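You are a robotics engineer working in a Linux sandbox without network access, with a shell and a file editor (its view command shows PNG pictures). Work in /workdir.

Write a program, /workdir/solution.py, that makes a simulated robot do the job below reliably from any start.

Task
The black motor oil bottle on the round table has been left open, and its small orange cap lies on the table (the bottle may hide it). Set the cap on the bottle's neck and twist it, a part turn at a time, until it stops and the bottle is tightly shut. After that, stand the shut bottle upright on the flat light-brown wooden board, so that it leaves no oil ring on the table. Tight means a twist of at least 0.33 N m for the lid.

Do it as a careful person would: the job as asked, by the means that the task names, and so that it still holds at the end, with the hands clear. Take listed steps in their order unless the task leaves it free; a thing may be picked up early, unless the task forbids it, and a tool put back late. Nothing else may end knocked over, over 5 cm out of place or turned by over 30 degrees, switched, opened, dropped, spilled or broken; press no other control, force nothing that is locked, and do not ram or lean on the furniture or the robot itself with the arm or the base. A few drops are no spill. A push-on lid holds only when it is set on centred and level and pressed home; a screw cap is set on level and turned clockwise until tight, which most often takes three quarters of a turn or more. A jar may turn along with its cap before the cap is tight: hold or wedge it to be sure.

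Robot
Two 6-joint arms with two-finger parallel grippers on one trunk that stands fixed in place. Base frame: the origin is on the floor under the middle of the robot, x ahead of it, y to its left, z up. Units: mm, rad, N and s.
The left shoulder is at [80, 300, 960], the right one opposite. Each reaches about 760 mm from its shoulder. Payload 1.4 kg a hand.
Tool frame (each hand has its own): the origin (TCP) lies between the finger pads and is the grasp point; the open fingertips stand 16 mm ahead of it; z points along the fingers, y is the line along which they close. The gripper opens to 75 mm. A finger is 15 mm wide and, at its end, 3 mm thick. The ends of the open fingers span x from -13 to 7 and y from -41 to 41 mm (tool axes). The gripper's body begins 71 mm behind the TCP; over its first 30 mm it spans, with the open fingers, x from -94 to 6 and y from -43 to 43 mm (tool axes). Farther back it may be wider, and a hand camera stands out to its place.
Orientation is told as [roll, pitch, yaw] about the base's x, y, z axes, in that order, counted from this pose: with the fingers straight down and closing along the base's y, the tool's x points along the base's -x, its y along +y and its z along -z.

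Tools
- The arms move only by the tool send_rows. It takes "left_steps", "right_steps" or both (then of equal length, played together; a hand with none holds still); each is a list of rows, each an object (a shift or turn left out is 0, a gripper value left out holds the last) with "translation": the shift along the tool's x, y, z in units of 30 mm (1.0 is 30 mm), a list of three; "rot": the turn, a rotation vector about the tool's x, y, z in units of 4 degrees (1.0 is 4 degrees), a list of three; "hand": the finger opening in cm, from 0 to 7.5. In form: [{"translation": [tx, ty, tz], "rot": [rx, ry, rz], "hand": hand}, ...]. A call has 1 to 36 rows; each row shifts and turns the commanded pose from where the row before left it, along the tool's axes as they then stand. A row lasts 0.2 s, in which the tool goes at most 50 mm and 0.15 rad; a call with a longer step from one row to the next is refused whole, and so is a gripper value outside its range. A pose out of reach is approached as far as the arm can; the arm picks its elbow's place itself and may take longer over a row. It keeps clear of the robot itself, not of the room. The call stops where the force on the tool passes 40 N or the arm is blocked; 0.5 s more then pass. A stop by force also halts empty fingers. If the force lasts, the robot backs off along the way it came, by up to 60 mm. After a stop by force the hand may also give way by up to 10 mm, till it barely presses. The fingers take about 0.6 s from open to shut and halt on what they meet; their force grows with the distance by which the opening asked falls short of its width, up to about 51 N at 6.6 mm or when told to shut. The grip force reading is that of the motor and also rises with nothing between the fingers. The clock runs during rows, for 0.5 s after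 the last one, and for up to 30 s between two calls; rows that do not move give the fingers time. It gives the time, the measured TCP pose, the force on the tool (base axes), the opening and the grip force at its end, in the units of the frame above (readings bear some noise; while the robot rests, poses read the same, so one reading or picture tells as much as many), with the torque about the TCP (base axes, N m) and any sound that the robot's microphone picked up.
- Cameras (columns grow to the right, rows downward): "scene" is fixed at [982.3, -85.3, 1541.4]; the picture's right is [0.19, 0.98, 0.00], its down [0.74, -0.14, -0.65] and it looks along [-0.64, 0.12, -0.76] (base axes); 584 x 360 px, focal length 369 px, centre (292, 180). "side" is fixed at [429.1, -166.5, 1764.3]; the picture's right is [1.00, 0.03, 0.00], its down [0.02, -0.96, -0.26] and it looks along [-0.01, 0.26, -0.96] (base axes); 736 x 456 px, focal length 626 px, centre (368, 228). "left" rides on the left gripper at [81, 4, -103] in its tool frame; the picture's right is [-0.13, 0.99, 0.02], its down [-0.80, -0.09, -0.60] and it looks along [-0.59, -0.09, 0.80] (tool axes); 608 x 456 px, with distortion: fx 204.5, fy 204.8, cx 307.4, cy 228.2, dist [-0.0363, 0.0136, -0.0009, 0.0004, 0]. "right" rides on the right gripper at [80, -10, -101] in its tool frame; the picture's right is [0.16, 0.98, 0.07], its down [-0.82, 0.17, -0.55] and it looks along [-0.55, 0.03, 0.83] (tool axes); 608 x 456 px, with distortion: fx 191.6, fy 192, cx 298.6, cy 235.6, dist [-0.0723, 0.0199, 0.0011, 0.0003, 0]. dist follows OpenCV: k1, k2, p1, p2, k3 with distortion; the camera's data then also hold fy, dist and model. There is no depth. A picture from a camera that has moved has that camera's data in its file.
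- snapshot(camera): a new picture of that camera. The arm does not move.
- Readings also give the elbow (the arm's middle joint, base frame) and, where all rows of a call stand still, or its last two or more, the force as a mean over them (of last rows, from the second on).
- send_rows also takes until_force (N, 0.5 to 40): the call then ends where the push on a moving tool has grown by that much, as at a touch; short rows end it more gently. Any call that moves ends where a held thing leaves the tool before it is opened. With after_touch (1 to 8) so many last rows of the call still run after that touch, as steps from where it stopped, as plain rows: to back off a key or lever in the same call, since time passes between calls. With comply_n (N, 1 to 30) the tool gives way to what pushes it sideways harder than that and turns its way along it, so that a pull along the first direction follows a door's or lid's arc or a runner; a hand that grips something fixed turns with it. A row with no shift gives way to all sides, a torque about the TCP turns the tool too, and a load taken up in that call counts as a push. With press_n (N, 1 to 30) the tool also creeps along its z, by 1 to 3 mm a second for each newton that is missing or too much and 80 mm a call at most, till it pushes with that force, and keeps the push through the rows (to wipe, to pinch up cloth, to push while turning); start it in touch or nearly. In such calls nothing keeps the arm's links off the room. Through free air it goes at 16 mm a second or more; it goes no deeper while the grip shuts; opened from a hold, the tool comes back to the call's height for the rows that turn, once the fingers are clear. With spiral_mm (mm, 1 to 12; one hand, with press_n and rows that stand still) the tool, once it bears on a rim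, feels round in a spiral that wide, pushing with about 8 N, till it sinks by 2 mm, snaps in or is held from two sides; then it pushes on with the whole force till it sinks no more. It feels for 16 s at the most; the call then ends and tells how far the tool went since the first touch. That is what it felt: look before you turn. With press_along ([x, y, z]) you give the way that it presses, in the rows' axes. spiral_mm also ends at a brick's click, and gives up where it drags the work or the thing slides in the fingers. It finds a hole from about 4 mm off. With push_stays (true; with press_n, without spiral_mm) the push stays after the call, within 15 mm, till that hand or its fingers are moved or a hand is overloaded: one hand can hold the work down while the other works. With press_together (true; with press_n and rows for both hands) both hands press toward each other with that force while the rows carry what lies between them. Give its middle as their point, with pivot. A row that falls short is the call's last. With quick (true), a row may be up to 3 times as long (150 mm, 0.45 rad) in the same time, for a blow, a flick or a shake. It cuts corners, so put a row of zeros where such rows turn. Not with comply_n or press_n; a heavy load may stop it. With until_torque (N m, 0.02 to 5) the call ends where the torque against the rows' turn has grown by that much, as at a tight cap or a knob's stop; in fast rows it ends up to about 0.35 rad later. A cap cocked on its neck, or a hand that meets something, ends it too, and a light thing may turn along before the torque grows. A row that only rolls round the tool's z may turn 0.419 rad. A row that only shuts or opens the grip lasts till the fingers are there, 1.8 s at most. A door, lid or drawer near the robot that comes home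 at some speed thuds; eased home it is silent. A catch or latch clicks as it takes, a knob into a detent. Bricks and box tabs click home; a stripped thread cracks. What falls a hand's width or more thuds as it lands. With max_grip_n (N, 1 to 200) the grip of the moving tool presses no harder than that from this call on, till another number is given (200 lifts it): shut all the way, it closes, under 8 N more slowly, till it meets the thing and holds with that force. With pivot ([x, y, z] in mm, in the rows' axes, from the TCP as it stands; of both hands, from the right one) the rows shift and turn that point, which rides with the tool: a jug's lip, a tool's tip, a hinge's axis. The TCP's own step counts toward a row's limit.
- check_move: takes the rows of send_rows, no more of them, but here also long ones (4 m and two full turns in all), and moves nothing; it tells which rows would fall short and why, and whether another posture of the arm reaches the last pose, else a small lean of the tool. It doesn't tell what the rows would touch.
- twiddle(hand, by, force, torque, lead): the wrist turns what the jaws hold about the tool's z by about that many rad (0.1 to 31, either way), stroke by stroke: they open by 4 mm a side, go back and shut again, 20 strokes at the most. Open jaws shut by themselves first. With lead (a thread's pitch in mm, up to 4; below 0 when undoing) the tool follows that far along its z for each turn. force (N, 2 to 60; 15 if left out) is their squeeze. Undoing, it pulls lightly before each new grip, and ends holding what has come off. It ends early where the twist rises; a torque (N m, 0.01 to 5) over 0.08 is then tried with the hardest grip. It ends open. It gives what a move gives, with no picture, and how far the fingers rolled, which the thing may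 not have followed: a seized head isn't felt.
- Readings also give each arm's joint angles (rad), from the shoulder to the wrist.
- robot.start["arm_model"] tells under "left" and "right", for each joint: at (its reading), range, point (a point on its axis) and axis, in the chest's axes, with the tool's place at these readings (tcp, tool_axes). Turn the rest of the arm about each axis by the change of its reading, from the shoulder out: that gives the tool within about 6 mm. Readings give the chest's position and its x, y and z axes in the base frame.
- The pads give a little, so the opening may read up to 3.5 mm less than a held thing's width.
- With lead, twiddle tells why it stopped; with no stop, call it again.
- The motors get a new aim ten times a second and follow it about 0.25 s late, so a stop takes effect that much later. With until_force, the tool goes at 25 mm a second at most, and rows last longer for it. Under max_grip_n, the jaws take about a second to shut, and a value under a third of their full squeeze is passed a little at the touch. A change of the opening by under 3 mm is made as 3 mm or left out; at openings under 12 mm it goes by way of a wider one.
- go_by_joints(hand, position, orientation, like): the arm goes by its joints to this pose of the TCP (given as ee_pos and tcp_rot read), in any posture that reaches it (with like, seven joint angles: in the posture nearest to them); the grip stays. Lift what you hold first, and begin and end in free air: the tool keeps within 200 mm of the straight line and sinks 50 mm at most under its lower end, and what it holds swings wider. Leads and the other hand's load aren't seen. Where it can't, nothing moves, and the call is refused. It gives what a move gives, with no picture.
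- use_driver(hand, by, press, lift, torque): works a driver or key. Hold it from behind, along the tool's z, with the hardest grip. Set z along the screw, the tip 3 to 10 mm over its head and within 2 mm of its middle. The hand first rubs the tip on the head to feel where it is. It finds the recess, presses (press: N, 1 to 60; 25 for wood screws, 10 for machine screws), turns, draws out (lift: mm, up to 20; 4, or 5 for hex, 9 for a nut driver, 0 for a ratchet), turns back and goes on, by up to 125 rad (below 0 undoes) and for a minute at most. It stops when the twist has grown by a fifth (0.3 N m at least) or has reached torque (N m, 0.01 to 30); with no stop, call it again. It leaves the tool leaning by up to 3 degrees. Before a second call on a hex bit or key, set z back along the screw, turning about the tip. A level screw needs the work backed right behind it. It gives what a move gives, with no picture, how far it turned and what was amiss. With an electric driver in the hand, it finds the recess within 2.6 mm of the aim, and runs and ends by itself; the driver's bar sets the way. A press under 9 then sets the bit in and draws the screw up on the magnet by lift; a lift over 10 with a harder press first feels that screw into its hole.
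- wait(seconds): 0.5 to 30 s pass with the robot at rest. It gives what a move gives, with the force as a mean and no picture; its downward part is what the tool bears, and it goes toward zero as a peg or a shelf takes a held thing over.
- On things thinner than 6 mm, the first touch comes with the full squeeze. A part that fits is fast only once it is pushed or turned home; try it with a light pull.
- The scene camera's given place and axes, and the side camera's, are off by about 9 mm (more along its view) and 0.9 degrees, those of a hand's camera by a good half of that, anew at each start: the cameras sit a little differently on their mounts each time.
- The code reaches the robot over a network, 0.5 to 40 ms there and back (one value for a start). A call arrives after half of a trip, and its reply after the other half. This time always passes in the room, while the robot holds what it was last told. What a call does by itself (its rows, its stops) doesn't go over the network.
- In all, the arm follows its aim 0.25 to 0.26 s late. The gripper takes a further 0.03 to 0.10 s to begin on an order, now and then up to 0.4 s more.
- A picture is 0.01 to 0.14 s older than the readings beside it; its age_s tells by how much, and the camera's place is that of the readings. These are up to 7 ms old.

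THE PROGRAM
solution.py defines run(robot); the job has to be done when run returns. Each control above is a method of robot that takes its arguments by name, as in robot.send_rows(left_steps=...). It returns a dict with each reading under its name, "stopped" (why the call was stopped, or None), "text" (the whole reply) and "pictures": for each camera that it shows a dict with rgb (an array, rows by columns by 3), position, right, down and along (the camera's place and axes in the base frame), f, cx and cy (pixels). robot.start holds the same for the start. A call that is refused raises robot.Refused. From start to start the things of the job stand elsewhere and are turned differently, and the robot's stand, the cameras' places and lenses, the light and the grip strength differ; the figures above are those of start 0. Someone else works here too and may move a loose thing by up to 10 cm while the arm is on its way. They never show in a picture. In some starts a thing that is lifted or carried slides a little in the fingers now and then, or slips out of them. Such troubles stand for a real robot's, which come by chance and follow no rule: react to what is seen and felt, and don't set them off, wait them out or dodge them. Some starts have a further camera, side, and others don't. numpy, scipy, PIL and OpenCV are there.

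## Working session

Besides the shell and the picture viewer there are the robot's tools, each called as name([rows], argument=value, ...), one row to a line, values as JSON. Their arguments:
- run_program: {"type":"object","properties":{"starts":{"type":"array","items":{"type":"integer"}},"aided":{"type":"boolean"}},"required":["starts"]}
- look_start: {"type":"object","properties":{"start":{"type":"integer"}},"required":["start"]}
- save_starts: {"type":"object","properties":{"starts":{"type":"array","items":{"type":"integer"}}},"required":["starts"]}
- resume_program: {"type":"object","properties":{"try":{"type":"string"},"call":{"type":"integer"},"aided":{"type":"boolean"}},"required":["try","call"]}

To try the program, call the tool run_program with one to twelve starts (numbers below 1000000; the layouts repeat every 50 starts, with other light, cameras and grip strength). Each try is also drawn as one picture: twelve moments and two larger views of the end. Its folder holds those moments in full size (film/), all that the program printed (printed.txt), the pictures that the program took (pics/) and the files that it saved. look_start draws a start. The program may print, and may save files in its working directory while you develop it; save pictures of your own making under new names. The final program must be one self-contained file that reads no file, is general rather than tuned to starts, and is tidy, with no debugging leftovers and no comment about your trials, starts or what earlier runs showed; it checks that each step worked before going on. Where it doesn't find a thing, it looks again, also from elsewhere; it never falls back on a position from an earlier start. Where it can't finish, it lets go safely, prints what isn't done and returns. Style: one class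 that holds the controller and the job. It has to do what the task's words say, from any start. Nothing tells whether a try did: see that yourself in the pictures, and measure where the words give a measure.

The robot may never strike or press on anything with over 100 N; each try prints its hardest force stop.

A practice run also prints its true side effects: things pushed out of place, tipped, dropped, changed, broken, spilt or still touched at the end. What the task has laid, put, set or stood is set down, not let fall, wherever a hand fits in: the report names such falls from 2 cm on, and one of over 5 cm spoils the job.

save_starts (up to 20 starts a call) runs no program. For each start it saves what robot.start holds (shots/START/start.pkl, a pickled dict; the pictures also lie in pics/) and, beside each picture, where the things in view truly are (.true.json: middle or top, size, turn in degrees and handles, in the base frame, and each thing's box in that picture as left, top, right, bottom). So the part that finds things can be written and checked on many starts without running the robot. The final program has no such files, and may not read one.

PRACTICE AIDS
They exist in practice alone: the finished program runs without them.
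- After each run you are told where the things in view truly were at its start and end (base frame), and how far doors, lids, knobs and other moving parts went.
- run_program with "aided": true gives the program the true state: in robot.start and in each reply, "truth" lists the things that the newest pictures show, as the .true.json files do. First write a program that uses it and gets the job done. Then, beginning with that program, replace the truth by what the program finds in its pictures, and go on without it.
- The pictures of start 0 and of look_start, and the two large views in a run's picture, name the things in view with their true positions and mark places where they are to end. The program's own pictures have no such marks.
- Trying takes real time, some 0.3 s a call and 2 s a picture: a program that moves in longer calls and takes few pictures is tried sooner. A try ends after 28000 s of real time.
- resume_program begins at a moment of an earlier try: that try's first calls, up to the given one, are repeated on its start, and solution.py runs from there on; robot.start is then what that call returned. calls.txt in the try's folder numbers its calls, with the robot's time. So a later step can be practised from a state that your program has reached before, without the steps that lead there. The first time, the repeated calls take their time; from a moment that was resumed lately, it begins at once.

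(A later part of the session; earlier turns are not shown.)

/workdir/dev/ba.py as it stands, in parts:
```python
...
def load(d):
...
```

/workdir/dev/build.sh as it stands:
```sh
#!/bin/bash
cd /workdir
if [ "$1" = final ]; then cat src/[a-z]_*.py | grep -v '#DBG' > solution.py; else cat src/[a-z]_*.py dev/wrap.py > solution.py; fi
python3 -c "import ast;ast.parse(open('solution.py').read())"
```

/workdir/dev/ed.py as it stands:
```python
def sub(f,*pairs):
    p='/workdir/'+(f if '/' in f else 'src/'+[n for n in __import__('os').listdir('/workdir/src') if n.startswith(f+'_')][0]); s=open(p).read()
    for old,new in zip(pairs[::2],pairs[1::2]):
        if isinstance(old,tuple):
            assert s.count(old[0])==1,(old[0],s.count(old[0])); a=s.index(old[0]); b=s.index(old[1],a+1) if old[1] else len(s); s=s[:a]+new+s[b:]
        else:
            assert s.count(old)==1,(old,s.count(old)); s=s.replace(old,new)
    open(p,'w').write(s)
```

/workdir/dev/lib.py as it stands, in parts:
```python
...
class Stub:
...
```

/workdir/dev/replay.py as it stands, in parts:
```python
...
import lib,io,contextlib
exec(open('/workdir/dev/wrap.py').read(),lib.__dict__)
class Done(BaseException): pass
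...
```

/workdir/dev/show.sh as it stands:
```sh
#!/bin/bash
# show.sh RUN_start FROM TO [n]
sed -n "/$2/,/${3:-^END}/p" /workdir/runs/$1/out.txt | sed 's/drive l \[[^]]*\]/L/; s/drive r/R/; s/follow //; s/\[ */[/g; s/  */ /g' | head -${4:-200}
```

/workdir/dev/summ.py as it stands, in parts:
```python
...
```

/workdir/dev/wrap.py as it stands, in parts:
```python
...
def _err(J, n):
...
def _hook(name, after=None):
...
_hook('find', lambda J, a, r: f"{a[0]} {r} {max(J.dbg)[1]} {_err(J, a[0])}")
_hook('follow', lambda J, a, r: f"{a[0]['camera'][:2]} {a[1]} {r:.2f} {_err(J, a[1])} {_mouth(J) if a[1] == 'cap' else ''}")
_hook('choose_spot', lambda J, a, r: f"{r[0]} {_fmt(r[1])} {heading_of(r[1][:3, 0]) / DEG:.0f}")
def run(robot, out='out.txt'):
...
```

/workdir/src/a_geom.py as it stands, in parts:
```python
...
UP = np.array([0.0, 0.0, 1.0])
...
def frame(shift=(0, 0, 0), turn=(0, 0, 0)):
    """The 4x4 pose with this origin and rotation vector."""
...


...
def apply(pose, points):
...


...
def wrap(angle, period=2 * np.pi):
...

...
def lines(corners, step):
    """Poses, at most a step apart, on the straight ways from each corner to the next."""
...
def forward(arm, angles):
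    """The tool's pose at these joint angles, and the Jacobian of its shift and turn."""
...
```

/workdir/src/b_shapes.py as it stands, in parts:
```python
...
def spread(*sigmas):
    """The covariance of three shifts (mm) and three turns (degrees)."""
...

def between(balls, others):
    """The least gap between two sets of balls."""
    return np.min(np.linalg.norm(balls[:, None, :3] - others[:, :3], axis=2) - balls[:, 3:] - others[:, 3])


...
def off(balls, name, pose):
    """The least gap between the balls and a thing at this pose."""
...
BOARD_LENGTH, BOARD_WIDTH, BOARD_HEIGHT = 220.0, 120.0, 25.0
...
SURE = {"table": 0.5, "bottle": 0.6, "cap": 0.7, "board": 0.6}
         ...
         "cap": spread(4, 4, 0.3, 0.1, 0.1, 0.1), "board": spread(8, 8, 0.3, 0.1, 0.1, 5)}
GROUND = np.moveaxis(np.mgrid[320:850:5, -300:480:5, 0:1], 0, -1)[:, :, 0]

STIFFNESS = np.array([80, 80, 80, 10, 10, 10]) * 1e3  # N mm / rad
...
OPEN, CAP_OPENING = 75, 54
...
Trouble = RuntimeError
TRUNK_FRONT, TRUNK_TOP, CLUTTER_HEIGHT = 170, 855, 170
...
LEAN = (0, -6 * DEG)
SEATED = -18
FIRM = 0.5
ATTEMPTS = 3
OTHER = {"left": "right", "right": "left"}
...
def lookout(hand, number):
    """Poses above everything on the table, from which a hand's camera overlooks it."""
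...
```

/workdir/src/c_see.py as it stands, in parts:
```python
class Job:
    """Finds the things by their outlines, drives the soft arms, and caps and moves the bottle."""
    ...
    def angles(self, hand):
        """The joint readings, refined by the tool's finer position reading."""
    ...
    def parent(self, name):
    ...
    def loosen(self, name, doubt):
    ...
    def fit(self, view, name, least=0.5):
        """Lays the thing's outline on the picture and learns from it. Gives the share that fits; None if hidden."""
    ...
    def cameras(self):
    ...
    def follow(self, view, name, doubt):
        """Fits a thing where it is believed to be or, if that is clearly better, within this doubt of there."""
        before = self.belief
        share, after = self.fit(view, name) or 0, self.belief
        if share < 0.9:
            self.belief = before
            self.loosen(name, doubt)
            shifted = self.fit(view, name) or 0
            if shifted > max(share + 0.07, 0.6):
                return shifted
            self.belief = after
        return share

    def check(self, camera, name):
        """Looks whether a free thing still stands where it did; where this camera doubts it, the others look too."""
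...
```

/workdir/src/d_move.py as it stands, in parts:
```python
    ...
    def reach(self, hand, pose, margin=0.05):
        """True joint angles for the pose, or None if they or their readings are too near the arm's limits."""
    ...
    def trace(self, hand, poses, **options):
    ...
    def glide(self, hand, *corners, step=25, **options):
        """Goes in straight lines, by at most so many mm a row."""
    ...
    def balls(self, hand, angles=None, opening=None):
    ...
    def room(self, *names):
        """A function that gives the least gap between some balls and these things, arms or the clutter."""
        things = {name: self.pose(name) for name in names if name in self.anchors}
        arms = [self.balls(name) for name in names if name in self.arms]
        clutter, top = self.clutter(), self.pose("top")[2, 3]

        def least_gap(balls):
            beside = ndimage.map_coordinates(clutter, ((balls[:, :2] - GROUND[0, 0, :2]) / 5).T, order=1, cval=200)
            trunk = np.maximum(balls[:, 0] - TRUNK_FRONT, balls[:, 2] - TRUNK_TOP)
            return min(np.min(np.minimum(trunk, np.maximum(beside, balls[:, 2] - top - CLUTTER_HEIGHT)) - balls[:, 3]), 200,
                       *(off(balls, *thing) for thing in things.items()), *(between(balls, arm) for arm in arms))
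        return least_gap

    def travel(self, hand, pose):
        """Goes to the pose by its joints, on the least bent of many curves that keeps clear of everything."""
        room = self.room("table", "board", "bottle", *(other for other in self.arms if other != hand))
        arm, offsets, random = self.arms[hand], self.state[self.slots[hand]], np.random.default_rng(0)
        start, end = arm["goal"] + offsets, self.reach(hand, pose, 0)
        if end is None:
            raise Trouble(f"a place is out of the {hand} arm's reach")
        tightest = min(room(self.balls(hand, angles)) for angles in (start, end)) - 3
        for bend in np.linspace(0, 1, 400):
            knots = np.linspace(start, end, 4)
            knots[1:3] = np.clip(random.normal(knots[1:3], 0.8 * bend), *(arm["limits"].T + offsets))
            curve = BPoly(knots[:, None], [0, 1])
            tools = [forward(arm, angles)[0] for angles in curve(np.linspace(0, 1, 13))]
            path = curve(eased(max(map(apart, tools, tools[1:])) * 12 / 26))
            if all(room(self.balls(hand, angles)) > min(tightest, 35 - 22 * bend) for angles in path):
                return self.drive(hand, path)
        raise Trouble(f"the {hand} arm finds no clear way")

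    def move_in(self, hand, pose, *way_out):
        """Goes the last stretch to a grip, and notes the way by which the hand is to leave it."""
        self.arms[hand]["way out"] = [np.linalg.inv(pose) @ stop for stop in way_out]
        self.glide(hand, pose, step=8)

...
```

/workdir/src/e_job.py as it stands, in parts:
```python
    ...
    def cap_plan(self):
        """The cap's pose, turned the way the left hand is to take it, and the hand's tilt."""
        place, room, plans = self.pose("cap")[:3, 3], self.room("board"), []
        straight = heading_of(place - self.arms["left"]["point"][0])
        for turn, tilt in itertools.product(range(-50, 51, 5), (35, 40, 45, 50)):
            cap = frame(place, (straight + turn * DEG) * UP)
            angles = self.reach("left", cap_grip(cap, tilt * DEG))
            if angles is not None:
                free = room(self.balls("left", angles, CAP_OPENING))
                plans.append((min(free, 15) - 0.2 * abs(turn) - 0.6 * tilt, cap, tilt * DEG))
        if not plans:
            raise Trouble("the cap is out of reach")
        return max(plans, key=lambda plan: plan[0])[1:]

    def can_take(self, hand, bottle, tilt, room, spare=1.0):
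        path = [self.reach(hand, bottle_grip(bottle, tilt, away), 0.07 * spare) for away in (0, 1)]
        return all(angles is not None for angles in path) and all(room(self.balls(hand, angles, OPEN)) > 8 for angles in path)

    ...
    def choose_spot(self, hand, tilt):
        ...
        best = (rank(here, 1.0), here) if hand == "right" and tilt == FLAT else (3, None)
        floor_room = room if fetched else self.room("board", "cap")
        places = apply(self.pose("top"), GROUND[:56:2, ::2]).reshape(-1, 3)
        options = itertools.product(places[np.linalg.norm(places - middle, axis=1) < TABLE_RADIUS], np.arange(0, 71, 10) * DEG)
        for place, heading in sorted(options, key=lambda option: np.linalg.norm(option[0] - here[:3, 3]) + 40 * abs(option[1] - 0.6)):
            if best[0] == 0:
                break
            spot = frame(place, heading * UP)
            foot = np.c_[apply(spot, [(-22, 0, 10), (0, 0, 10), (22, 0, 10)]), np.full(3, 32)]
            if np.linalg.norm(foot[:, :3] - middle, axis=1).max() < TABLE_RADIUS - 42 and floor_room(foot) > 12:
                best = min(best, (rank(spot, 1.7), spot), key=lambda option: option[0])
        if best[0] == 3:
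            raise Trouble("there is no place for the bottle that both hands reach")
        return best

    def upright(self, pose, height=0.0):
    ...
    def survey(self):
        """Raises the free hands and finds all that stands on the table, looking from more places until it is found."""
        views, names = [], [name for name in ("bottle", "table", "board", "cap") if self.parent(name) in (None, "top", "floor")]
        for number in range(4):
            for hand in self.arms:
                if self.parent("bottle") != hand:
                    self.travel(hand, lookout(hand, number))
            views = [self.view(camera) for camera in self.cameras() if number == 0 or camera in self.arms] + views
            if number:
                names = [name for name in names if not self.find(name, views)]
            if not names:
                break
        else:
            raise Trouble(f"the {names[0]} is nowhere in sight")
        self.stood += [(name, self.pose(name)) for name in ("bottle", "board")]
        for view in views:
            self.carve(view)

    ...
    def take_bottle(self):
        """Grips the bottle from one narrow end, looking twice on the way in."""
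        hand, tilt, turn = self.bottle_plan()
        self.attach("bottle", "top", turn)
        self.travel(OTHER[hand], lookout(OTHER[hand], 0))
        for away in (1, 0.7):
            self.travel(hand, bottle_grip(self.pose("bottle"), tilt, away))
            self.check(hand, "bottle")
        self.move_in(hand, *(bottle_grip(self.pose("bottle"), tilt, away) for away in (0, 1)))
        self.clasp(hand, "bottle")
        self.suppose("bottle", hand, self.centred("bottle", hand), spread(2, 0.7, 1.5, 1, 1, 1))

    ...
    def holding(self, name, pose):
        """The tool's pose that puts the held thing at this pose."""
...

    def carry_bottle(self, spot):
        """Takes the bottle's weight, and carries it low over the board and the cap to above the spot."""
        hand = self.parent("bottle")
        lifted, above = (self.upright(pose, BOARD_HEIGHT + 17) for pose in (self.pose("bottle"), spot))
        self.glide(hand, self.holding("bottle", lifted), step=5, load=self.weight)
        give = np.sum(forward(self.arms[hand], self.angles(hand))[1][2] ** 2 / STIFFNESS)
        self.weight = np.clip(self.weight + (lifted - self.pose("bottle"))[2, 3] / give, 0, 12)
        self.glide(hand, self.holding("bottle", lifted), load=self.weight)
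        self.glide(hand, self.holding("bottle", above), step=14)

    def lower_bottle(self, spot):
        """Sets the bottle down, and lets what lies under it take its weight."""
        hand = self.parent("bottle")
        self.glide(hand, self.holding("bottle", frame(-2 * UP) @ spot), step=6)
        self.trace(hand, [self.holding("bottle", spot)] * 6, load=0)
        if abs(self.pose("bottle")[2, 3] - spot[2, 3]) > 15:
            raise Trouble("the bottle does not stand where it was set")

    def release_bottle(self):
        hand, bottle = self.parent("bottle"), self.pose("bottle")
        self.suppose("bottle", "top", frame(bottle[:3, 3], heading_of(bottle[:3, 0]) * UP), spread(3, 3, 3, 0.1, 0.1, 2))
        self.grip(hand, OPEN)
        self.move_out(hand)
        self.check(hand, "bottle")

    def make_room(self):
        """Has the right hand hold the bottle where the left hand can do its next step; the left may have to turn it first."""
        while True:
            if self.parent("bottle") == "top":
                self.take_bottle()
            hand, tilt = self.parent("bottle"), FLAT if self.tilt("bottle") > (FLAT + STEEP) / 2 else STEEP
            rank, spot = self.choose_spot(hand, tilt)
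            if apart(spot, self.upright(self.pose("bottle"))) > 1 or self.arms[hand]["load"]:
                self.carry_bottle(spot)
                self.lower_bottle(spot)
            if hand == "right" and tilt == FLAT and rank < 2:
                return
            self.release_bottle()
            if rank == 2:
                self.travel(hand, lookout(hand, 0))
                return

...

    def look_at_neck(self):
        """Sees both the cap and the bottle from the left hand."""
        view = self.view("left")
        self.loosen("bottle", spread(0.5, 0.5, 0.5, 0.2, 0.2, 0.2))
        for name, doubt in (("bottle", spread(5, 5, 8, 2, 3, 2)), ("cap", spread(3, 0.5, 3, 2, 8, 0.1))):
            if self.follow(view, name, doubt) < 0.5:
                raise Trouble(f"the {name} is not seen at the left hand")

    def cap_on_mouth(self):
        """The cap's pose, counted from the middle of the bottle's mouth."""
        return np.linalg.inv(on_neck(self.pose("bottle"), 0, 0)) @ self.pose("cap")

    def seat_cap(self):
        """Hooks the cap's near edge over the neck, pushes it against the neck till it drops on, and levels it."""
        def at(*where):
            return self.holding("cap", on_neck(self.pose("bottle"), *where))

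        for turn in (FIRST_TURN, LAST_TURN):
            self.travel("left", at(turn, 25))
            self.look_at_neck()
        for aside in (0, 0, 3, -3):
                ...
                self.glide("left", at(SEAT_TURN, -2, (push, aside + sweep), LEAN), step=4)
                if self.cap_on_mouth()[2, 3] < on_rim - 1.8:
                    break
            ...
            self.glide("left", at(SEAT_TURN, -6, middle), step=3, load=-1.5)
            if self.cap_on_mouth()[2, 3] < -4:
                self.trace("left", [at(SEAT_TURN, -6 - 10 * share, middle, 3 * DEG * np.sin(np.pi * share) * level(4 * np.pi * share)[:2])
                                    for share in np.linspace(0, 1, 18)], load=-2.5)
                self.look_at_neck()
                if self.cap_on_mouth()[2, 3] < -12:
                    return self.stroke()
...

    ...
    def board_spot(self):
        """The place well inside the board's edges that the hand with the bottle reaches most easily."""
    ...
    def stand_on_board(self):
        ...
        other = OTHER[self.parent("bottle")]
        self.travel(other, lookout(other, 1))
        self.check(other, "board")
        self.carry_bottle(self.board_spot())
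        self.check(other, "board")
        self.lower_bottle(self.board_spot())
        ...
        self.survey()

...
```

```bash
cd /workdir; f(){ sed 's/\[ */[/g; s/  */ /g; s/Mz=[^ ]* //' | cut -c1-150; }; dev/show.sh 022_start21 'grip l 0' '^Look' 34 | f; echo; dev/show.sh 022_start32 'seat_cap' '^Look' 26 | grep -v 'le bottle'| f; echo; grep -B7 -A3 ^Look runs/022_start4/out.txt | f; sed -n '/free_hands/,/find/p' runs/022_start4/out.txt | grep drive | f | head -8
```

```text
 31 grip l 0 -> 34.8 g=27.0
 32 L d[-2.4 1.3 -7.7] cap@[579 75 800]y-35t1 e[3 -2 3]
 32 choose_spot 0 [491 -30 730] 40
#32 t=78 seat_cap
 33 L d[-2. 1.5 -4. ] mouth[-0.6 2.3 21. ]ax[0.1 -0.7] cap@[485 -27 983]y-26t0 e[3 -2 3]
 34 le bottle 0.89 bottle@[489 -25 839]y41t0 e[1 -3 3]-1 
 34 le cap 0.92 cap@[485 -27 983]y-26t0 e[3 -3 3] mouth[-2.9 0.1 20.9]ax[0. -0.6]
 35 L d[-1.2 -0.9 -1.8] mouth[-1.5 0.2 23.2]ax[0.1 -0.1] cap@[487 -26 984]y-71t0 e[2 -3 4]
 36 le bottle 0.85 bottle@[489 -25 839]y41t0 e[2 -3 4]-1 
 36 le cap 0.89 cap@[487 -26 984]y-71t0 e[2 -2 4] mouth[-1.2 0.2 22.7]ax[0.2 -0.2]
 37 L d[-1.7 0.1 -3.8] mouth[-6.3 1.6 6.1]ax[-5.8 -0.7] cap@[481 -29 968]y-51t6 e[3 -2 3]
 38 le bottle 0.83 bottle@[489 -25 839]y41t0 e[0 -3 3]-4 
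 38 le cap 0.93 cap@[481 -29 968]y-51t6 e[2 -3 4] mouth[-6.7 2.7 6.9]ax[-6.6 0.1]
 39 L d[-2.7 -1. 0.8] mouth[-6.8 -0.9 -1.2]ax[-6. -0.3] cap@[484 -33 961]y-54t6 e[1 -2 2] W=5.4
 40 L d[-1.3 -9.7 1.7] mouth[-5.4 -0.3 -0. ]ax[-5. 1.2] cap@[484 -32 961]y-55t4 e[2 -1 4] W=5.4
 41 L d[-8.1 -1. 1.6] mouth[-1.5 -4.9 -0.6]ax[-5. -0.6] cap@[490 -34 961]y-55t5 e[3 -1 3] W=5.4
 42 L d[0.5 -10.5 1.5] mouth[0.7 0.9 -0.3]ax[-5.3 1.6] cap@[488 -27 961]y-55t5 e[2 -1 3] W=5.4
 43 L d[-11.8 5.1 -0.8] mouth[1.2 0.7 -3.2]ax[-4.7 -2. ] cap@[490 -28 959]y-55t5 e[2 -2 2] W=5.4
 44 L d[-1.9 0.5 -5.2] mouth[0. 1.6 -11.2]ax[-0.1 -1. ] cap@[489 -26 950]y-55t2 e[1 -2 3] W=5.4
 45 L d[-1.1 -0.8 0.6] mouth[-0.3 1.1 -15.5]ax[0.2 0.1] cap@[489 -26 946]y-54t0 e[2 -3 3] W=5.4
 46 le bottle 0.75 bottle@[489 -26 839]y41t0 e[7 -4 -4]-5 
 46 le cap 0.93 cap@[489 -26 946]y-54t0 e[3 -2 3] mouth[-2.8 11. -8.8]ax[0.3 4.2]
Looking again, as the way is out of the left arm's reach.

#32 t=83 seat_cap
 33 L d[-0.8 1.2 -4.3] mouth[0.6 1.6 20.6]ax[-0.1 -0.5] cap@[501 0 982]y-36t0 e[7 2 3]
 34 le cap 0.93 cap@[501 0 982]y-36t0 e[6 3 2] mouth[2.1 0.3 20.2]ax[-0.9 -0.5]
 35 L d[-0.4 0.6 -4.5] mouth[0.1 0.8 20.6]ax[0.3 -0.3] cap@[500 1 982]y-80t1 e[5 1 2]
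 36 le cap 0.96 cap@[500 1 982]y-80t1 e[6 3 3] mouth[0.9 1.7 20.2]ax[0.6 -1. ]
 37 L d[-0.2 1.6 -1.7] mouth[-3.8 1.4 8.3]ax[-5.9 -0.4] cap@[496 -4 971]y-60t6 e[6 3 2]
 38 le cap 0.97 cap@[496 -4 971]y-60t6 e[6 2 2] mouth[-4.6 5.5 12.2]ax[-7. 1.1]
 39 L d[-3.7 2.2 4.1] mouth[-4.8 2.6 2. ]ax[-5.9 -0.5] cap@[498 -7 961]y-61t5 e[6 3 2] W=5.9
 40 L d[-0. -7.1 5.1] mouth[-3.9 2.2 3.3]ax[-5.3 1.4] cap@[499 -7 961]y-62t4 e[6 3 3] W=5.9
 41 L d[-11.8 -0.6 5.1] mouth[-2.5 -0.5 2.6]ax[-4.8 -0.9] cap@[502 -7 961]y-62t4 e[6 2 2] W=5.9
 42 L d[2.2 -12.5 5.9] mouth[-1.6 0.1 4.1]ax[-5.1 2.1] cap@[501 -6 962]y-62t4 e[6 3 2] W=5.9
 43 L d[-12.6 1. 5.1] mouth[0.2 -0.1 2.6]ax[-4.9 -1.2] cap@[503 -8 961]y-62t5 e[7 5 2] W=5.9
 44 L d[1.1 -13. 4.9] mouth[-0.8 2.5 3.4]ax[-5. 1.9] cap@[500 -4 961]y-63t3 e[6 3 3] W=5.9
 45 L d[-17.6 4.2 -0.8] mouth[1.6 3.9 -3.7]ax[-4.7 -3. ] cap@[502 -4 955]y-63t6 e[7 4 2] W=5.9
 46 L d[-3.4 -1.6 -5.6] mouth[-1.5 4.6 -11.3]ax[-0.8 -1.7] cap@[500 -3 946]y-62t1 e[5 3 3] W=5.9
 47 L d[-3.2 -2.6 3.5] mouth[-2.6 4.1 -12.1]ax[0.5 -0.2] cap@[499 -3 946]y-61t0 e[5 2 2] W=5.9
 48 le cap 0.89 cap@[499 -3 946]y-61t0 e[5 5 3] mouth[-1.8 6.3 -10.7]ax[1.4 1.3]
 49 L d[-0.9 -0.1 0.1] mouth[-0.7 1.1 20. ]ax[0.3 -0.1] cap@[506 -6 976]y-60t3 e[4 5 4]
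 50 L d[-0.3 1.5 -2.1] mouth[-4.1 1.1 7.9]ax[-5.6 -0.6] cap@[502 -9 964]y-60t8 e[4 4 4]
 51 le cap 0.96 cap@[502 -9 964]y-60t8 e[5 3 3] mouth[-3.6 -1.8 7.3]ax[-7.7 2.8]
 52 L d[-1.2 0.5 6.8] mouth[-4.5 -0.8 5. ]ax[-5.9 0.5] cap@[502 -10 963]y-60t5 e[4 4 2] W=5.9

 126 drive r [525 -17 896] d[-0.1 -0.3 6.8] bottle@[531 -23 866]y55t1 e[-6 7 19]-3 W=5.5
 127 follow le board 0.83 board@[533 -28 732]y51t0 e[-8 12 5]+1 
#127 t=293 lower_bottle [525 -16 749]
 128 drive r [526 -18 877] d[2.5 1. 16.2] bottle@[534 -21 857]y55t2 e[-6 6 18]-3 W=5.5
 129 drive r [526 -18 879] d[1.7 1.6 12.7] bottle@[534 -21 857]y55t1 e[-6 7 16]-3
#129 t=297 release_bottle
 !130 right hand out of reach, approached as far as the arm can: row 1 (row 1: the arm can't take that pose from this posture; short by 0.0 mm and 0.0
Looking again, as the right arm stopped: out of reach.
#130 t=298 free_hands
 134 grip l 75 -> 74.6 g=0.1
 134 drive l [438 181 1028] d[-0.2 -1.1 -0.2] mouth[-0.1 0.3 -18.2]ax[0.2 -1.8] cap@[534 -19 960]y-7t0 e[-2 7 18]
 134 drive l [438 181 1028] d[-0.2 -1.1 -0.2] mouth[-0.1 0.3 -18.2]ax[0.2 -1.8] cap@[534 -19 960]y-7t0 e[-2 7 18]
 136 drive r [488 -77 939] d[-0.4 1.1 -1.2] 
 137 drive l [330 380 1025] d[-0.6 0. -0. ] mouth[-0.1 0.3 -18.2]ax[0.2 -1.8] cap@[534 -19 960]y-7t0 e[-2 7 18]
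 138 drive r [350 -290 1025] d[0.5 -0.7 -0.2] 
 143 drive l [440 180 1025] d[-1.5 -0.1 0.3] mouth[-0.1 0.3 -18.2]ax[0.2 -1.8] cap@[534 -19 960]y-7t0 e[-2 7 18]
 144 drive r [420 -200 1025] d[-0.7 -0.5 -0.4] 
```

```bash
cd /workdir/dev; python3 replay.py 022_start21 36:2 38:2 46:2; cp m.png m1.png; python3 replay.py 022_start32 36:2 38:2 48:2; python3 -c "
import cv2,numpy as np;cv2.imwrite('m.png',np.vstack([cv2.imread('m1.png'),cv2.imread('m.png')]))"; grep 'follow le bottle' ../runs/022_start4/out.txt | sed 's/\[ */[/g; s/  */ /g; s/follow le bottle//; s/bottle@//' | tr '\n' ' '
```

```text
 15  0.84 [409 108 831]y-12t0 e[-14 9 5]+1   17  0.85 [409 108 831]y-12t0 e[-13 8 7]+1   27  0.86 [423 27 831]y29t0 e[-12 9 9]+1   45  0.80 [423 27 831]y29t0 e[-9 11 5]-0   47  0.89 [423 27 831]y29t0 e[-9 11 6]+0   49  0.88 [423 27 831]y29t0 e[-9 10 6]+0   57  0.84 [424 27 831]y29t0 e[-9 11 5]+1   63  0.81 [424 27 831]y29t0 e[-9 11 5]+0   71  0.83 [424 27 831]y29t0 e[-9 10 6]-2   79  0.83 [424 27 831]y29t0 e[-9 10 6]-2   87  0.85 [424 27 831]y29t0 e[-9 10 6]-2   95  0.82 [424 27 831]y29t0 e[-10 10 6]-3   103  0.84 [424 27 831]y29t0 e[-10 9 6]-3   112  0.84 [425 26 831]y29t0 e[-10 10 6]-3   120  0.87 [425 26 831]y29t0 e[-10 10 6]-3  
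```

View /workdir/dev/m.png

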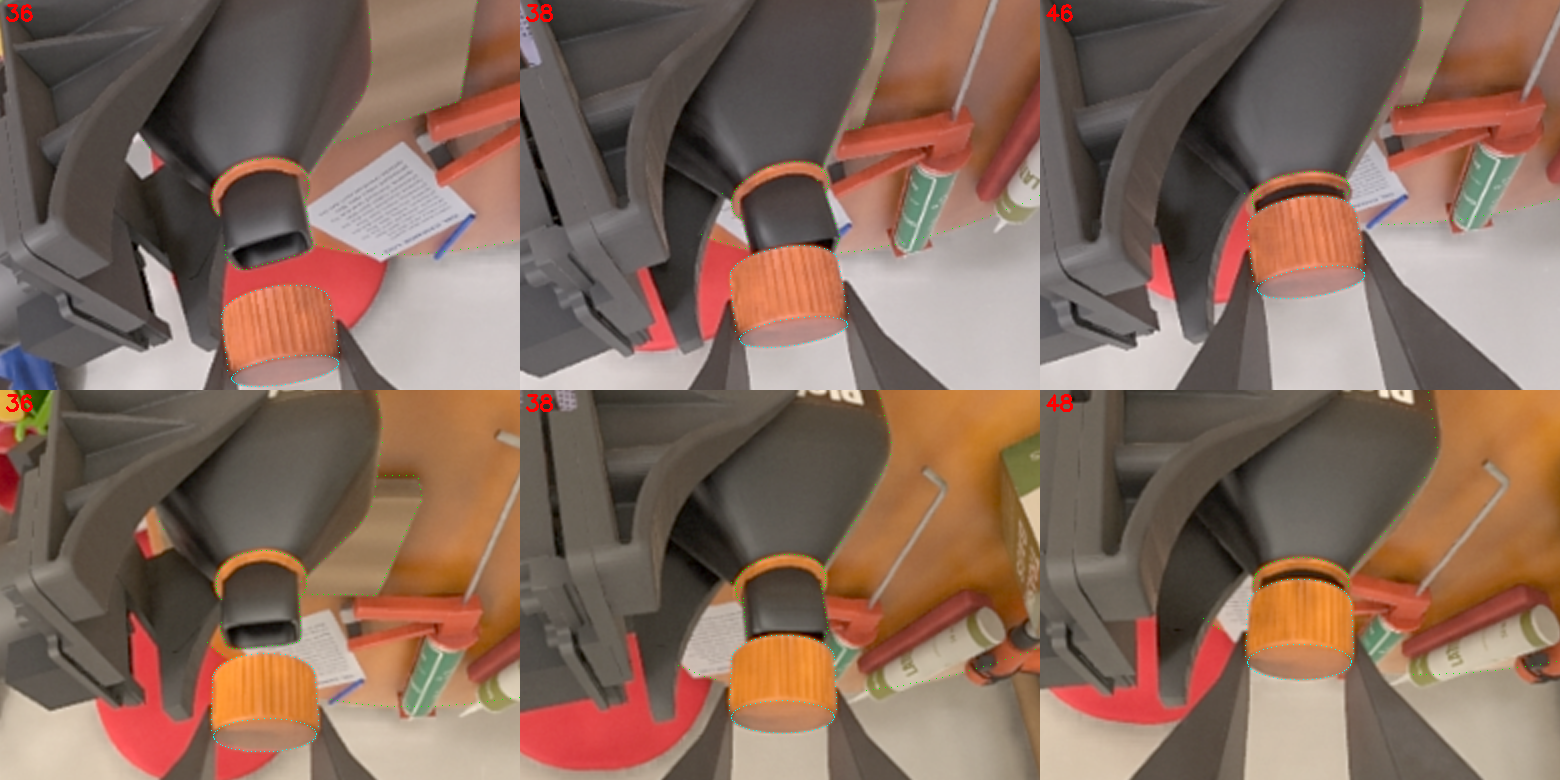

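```bash
cd /workdir/dev; cat > /tmp/t.py <<'E'
import sys; sys.path.insert(0,'/workdir/dev')
from lib import *
for d,ii in (('022_start12',(132,146,161)),('022_start19',(128,137)),('021_start37',(18,))):
    log=pickle.load(open(f'/workdir/runs/{d}/log.pkl','rb')); J=Job(Stub(log[0][2]))
    for i in ii:
        J.now=log[i][2]; a,b=J.balls('left'),J.balls('right'); D=np.linalg.norm(a[:,None,:3]-b[:,:3],axis=2)-a[:,3:]-b[:,3]; k=np.unravel_index(D.argmin(),D.shape)
        print(d,i,D.min().round(),[int(x) for x in k],J.now['left_ee_pos'],J.now['right_ee_pos'],J.now['right_joint angles'])
log=pickle.load(open(f'/workdir/runs/022_start4/log.pkl','rb'))
for i in (126,128,129,130,133): print(log[i][2]['right_joint angles'],log[i][2]['right_gripper_width'],log[i][2]['right_grasp_force'])
print(log[130][2]['text'][-250:])
E
python3 /tmp/t.py; grep 'drive.*bottle@' ../runs/022_start4/out.txt | sed 's/\[ */[/g; s/  */ /g'
```

```text
022_start12 132 55.0 [1, 19] [432.3, 178.2, 1022.2] [566.3, 201.6, 868.7] [0.761, 1.138, 0.0, 1.086, -0.41, 1.484, -0.021]
022_start12 146 54.0 [1, 19] [431.6, 177.0, 1025.0] [563.7, 197.6, 868.3] [0.759, 1.117, 0.0, 1.126, -0.424, 1.48, -0.019]
022_start12 161 52.0 [1, 19] [433.8, 178.7, 1023.0] [562.4, 195.0, 868.7] [0.757, 1.105, 0.0, 1.15, -0.436, 1.48, -0.017]
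022_start19 128 47.0 [0, 10] [442.2, 179.1, 1026.8] [542.0, 177.0, 862.0] [0.874, 1.061, 0.0, 1.346, -0.649, 1.983, 0.089]
022_start19 137 59.0 [1, 17] [439.4, 188.7, 1033.6] [541.7, 176.9, 860.7] [0.874, 1.063, 0.0, 1.347, -0.651, 1.983, 0.087]
021_start37 18 18.0 [1, 18] [352.0, 290.4, 1025.5] [472.6, 251.3, 921.0] [1.077, 1.059, 0.0, 1.117, -0.435, 2.285, 0.208]
[0.365, 0.616, 0.0, 2.079, -0.951, 0.993, -0.087] 61.8 57.8
[0.363, 0.67, 0.0, 2.08, -1.04, 0.988, -0.08] 61.8 57.6
[0.365, 0.67, 0.0, 2.079, -1.031, 0.986, -0.08] 61.8 58.1
[0.365, 0.67, 0.0, 2.079, -1.033, 0.986, -0.08] 74.9 0.0
[0.365, 0.67, 0.0, 2.079, -1.031, 0.986, -0.08] 74.9 0.0
(row 1: the arm can't take that pose from this posture; short by 0.0 mm and 0.052 rad)
right joints allow a turn about the tool's z of: [2.094, -1.92]
chest position: [-0.1, -0.0, 960.2]
chest axes: [[1.0, 0.0, 0.0], [0.0, 1.0, 0.0], [0.0, 0.0, 1.0]]
 20 drive l [389 117 896] d[-0.3 -1.1 -1.6] bottle@[407 107 868]y-12t1 e[-12 7 10]+0 W=5.0
 21 drive l [389 117 896] d[-0.2 -1. -0.8] bottle@[407 107 869]y-12t1 e[-12 7 10]+0 W=5.2
 22 drive l [404 37 896] d[-0.9 0.4 1.6] bottle@[421 31 868]y29t1 e[-12 9 13]+1 W=5.2
 23 drive l [404 37 852] d[0.9 -2.2 7.7] bottle@[423 28 831]y29t0 e[-12 10 12]+1 W=5.2
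 24 drive l [404 37 854] d[0.5 -3.4 5.6] bottle@[423 28 831]y29t0 e[-12 8 12]+1
 124 drive r [415 32 896] d[-2.9 -0.9 -2.8] bottle@[420 24 867]y29t2 e[-8 8 8]-3 W=5.2
 125 drive r [415 32 896] d[-2.4 -1.4 -1.9] bottle@[420 24 867]y29t2 e[-8 8 9]-3 W=5.5
 126 drive r [525 -17 896] d[-0.1 -0.3 6.8] bottle@[531 -23 866]y55t1 e[-6 7 19]-3 W=5.5
 128 drive r [526 -18 877] d[2.5 1. 16.2] bottle@[534 -21 857]y55t2 e[-6 6 18]-3 W=5.5
 129 drive r [526 -18 879] d[1.7 1.6 12.7] bottle@[534 -21 857]y55t1 e[-6 7 16]-3
```

```bash
cd /workdir/dev; python3 - <<'E'
from ed import sub
sub('d',('        """A function that gives the least gap','    def travel'),'''        """A function that gives the gaps from some balls to the trunk, the clutter, and these things or arms."""
        things = {name: self.pose(name) for name in names if name in self.anchors}
        arms = [self.balls(name) for name in names if name in self.arms]
        clutter, top = self.clutter(), self.pose("top")[2, 3]

        def gaps(balls):
            beside = ndimage.map_coordinates(clutter, ((balls[:, :2] - GROUND[0, 0, :2]) / 5).T, order=1, cval=200)
            trunk = np.maximum(balls[:, 0] - TRUNK_FRONT, balls[:, 2] - TRUNK_TOP)
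            return np.array([*np.min([trunk, np.maximum(beside, balls[:, 2] - top - CLUTTER_HEIGHT)] - balls[:, 3], axis=1),
                             *(off(balls, *thing) for thing in things.items()),
                             *(between(balls, arm) - ARM_BERTH for arm in arms)])
        return gaps

''','''        tightest = min(room(self.balls(hand, angles)) for angles in (start, end)) - 3''','''        tightest = np.minimum(room(self.balls(hand, start)), room(self.balls(hand, end))) - 3''',
'''if all(room(self.balls(hand, angles)) > min(tightest, 35 - 22 * bend) for angles in path):''','''if all(all(room(self.balls(hand, angles)) > np.minimum(tightest, 35 - 22 * bend)) for angles in path):''',
'''    def move_in(''','''    def overlook(self, hand, number):
        """Goes to a lookout, unless the other arm is too near to it."""
        pose = lookout(hand, number)
        if number == 0 or min(self.room(OTHER[hand])(self.balls(hand, self.reach(hand, pose, 0)))) > 25:
            self.travel(hand, pose)

    def move_in(''')
sub('b','SEATED = -18','SEATED = -18\nARM_BERTH = 45','ATTEMPTS = 3','ATTEMPTS = 5')
sub('c',('        if share < 0.9:','            self.belief = after'),'''        if share < 0.8:
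            self.belief = before
            self.loosen(name, doubt)
            shifted = self.fit(view, name) or 0
            if shifted > max(share + 0.18, 0.6):
                return shifted
''')
sub('e','free = room(self.balls("left", angles, CAP_OPENING))','free = min(room(self.balls("left", angles, CAP_OPENING)))',
'all(room(self.balls(hand, angles, OPEN)) > 8 for','all(min(room(self.balls(hand, angles, OPEN))) > 8 for','floor_room(foot) > 12','min(floor_room(foot)) > 12',
'''            foot = np.c_[apply(spot, [(-22, 0, 10), (0, 0, 10), (22, 0, 10)]), np.full(3, 32)]
''','''            foot = foot_balls(spot)
''',
'self.travel(hand, lookout(hand, number))','self.overlook(hand, number)',
'self.travel(OTHER[hand], lookout(OTHER[hand], 0))','self.overlook(OTHER[hand], 0)','self.travel(hand, lookout(hand, 0))','self.overlook(hand, 0)',
('    def carry_bottle','    def release_bottle'),'''    def carry_bottle(self, spot):
        """Takes the bottle's weight, and carries it to above the spot, no higher than what lies on the way asks."""
        hand, here = self.parent("bottle"), self.upright(self.pose("bottle"))
        self.overlook(OTHER[hand], 0)
        room = self.room(*(name for name in ("board", "cap") if self.parent(name) == "top"))
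        clear = all(min(room(foot_balls(pose))) > 8 for pose in lines([here, self.upright(spot)], 10))
        lifted, above = (self.upright(pose, CARRY_HEIGHT + (0 if clear else BOARD_HEIGHT)) for pose in (here, spot))
        self.glide(hand, self.holding("bottle", lifted), step=5, load=self.weight)
        give = np.sum(forward(self.arms[hand], self.angles(hand))[1][2] ** 2 / STIFFNESS)
        self.weight = np.clip(self.weight + (lifted - self.pose("bottle"))[2, 3] / give, 0, 12)
        self.look_at_load()
        self.glide(hand, self.holding("bottle", lifted), load=self.weight)
        self.glide(hand, self.holding("bottle", above), step=14)

    def look_at_load(self):
        """Sees how far the bottle has slid in the fingers."""
        views, before = [self.view(camera) for camera in self.cameras() if camera != self.parent("bottle")], self.belief
        self.loosen("bottle", spread(5, 1, 8, 0.5, 3, 1.5))
        if max([self.fit(view, "bottle", SURE["bottle"]) or 0 for view in views]) < SURE["bottle"]:
            self.belief = before

    def lower_bottle(self, spot):
        """Sets the bottle down, and lets what lies under it take its weight."""
        hand = self.parent("bottle")
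        self.look_at_load()
        self.glide(hand, self.holding("bottle", frame(-2 * UP) @ spot), step=6)
        self.trace(hand, [self.holding("bottle", spot)] * 6, load=0)
        if not -9 < self.pose("bottle")[2, 3] - spot[2, 3] < 16:
            self.glide(hand, self.holding("bottle", frame(CARRY_HEIGHT * UP) @ spot), step=6, load=self.weight)
            raise Trouble("the bottle does not stand where it was set")

''','''        self.travel(other, lookout(other, 1))
        self.check(other, "board")
        self.carry_bottle(self.board_spot())
''','''        self.overlook(other, 0)
        self.check(other, "board")
        self.carry_bottle(self.board_spot())
        self.overlook(other, 1)
''',('    def look_at_neck','    def cap_on_mouth'),'''    def look_at_neck(self, names=("cap", "bottle")):
        """Sees the cap and the bottle from the left hand."""
        view = self.view("left")
        self.loosen("bottle", spread(0.5, 0.5, 0.2, 0.15, 0.15, 0.1))
        for name in names:
            if self.follow(view, name, SLID[name]) < 0.5:
                raise Trouble(f"the {name} is not seen at the left hand")

''','''load=-2.5)
                self.look_at_neck()
                if self.cap_on_mouth()[2, 3] < -12:''','''load=-2.5)
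                self.look_at_neck(["cap"])
                if self.cap_on_mouth()[2, 3] < max(on_rim - 10, -13):''','if self.cap_on_mouth()[2, 3] < -4:','if self.cap_on_mouth()[2, 3] < on_rim - 1.8:')
sub('b','def between(','''def foot_balls(bottle):
    """Balls that fill the foot of a bottle at this pose."""
    return np.c_[apply(bottle, [(-22, 0, 10), (0, 0, 10), (22, 0, 10)]), np.full(3, 32)]


def between(''','GROUND = ','SLID = {"bottle": spread(5, 3, 4, 1, 3, 1), "cap": spread(4, 0.5, 5, 1, 10, 0.1)}\nGROUND = ')
sub('dev/wrap.py',"_hook('choose_spot'","_hook('look_at_load', lambda J, a, r: _err(J, 'bottle'))\n_hook('choose_spot'")
E
./build.sh; for s in 21 32; do python3 replay.py 022_start$s; sed -n '/seat_cap/,$p' replay.txt | grep follow | sed 's/\[ */[/g; s/  */ /g' | head -8; done; sed -i "s/{_mouth(J) if a\[1\] == 'cap' else ''}/{_mouth(J)}/" wrap.py; ./build.sh
```

```text
(no output)
```

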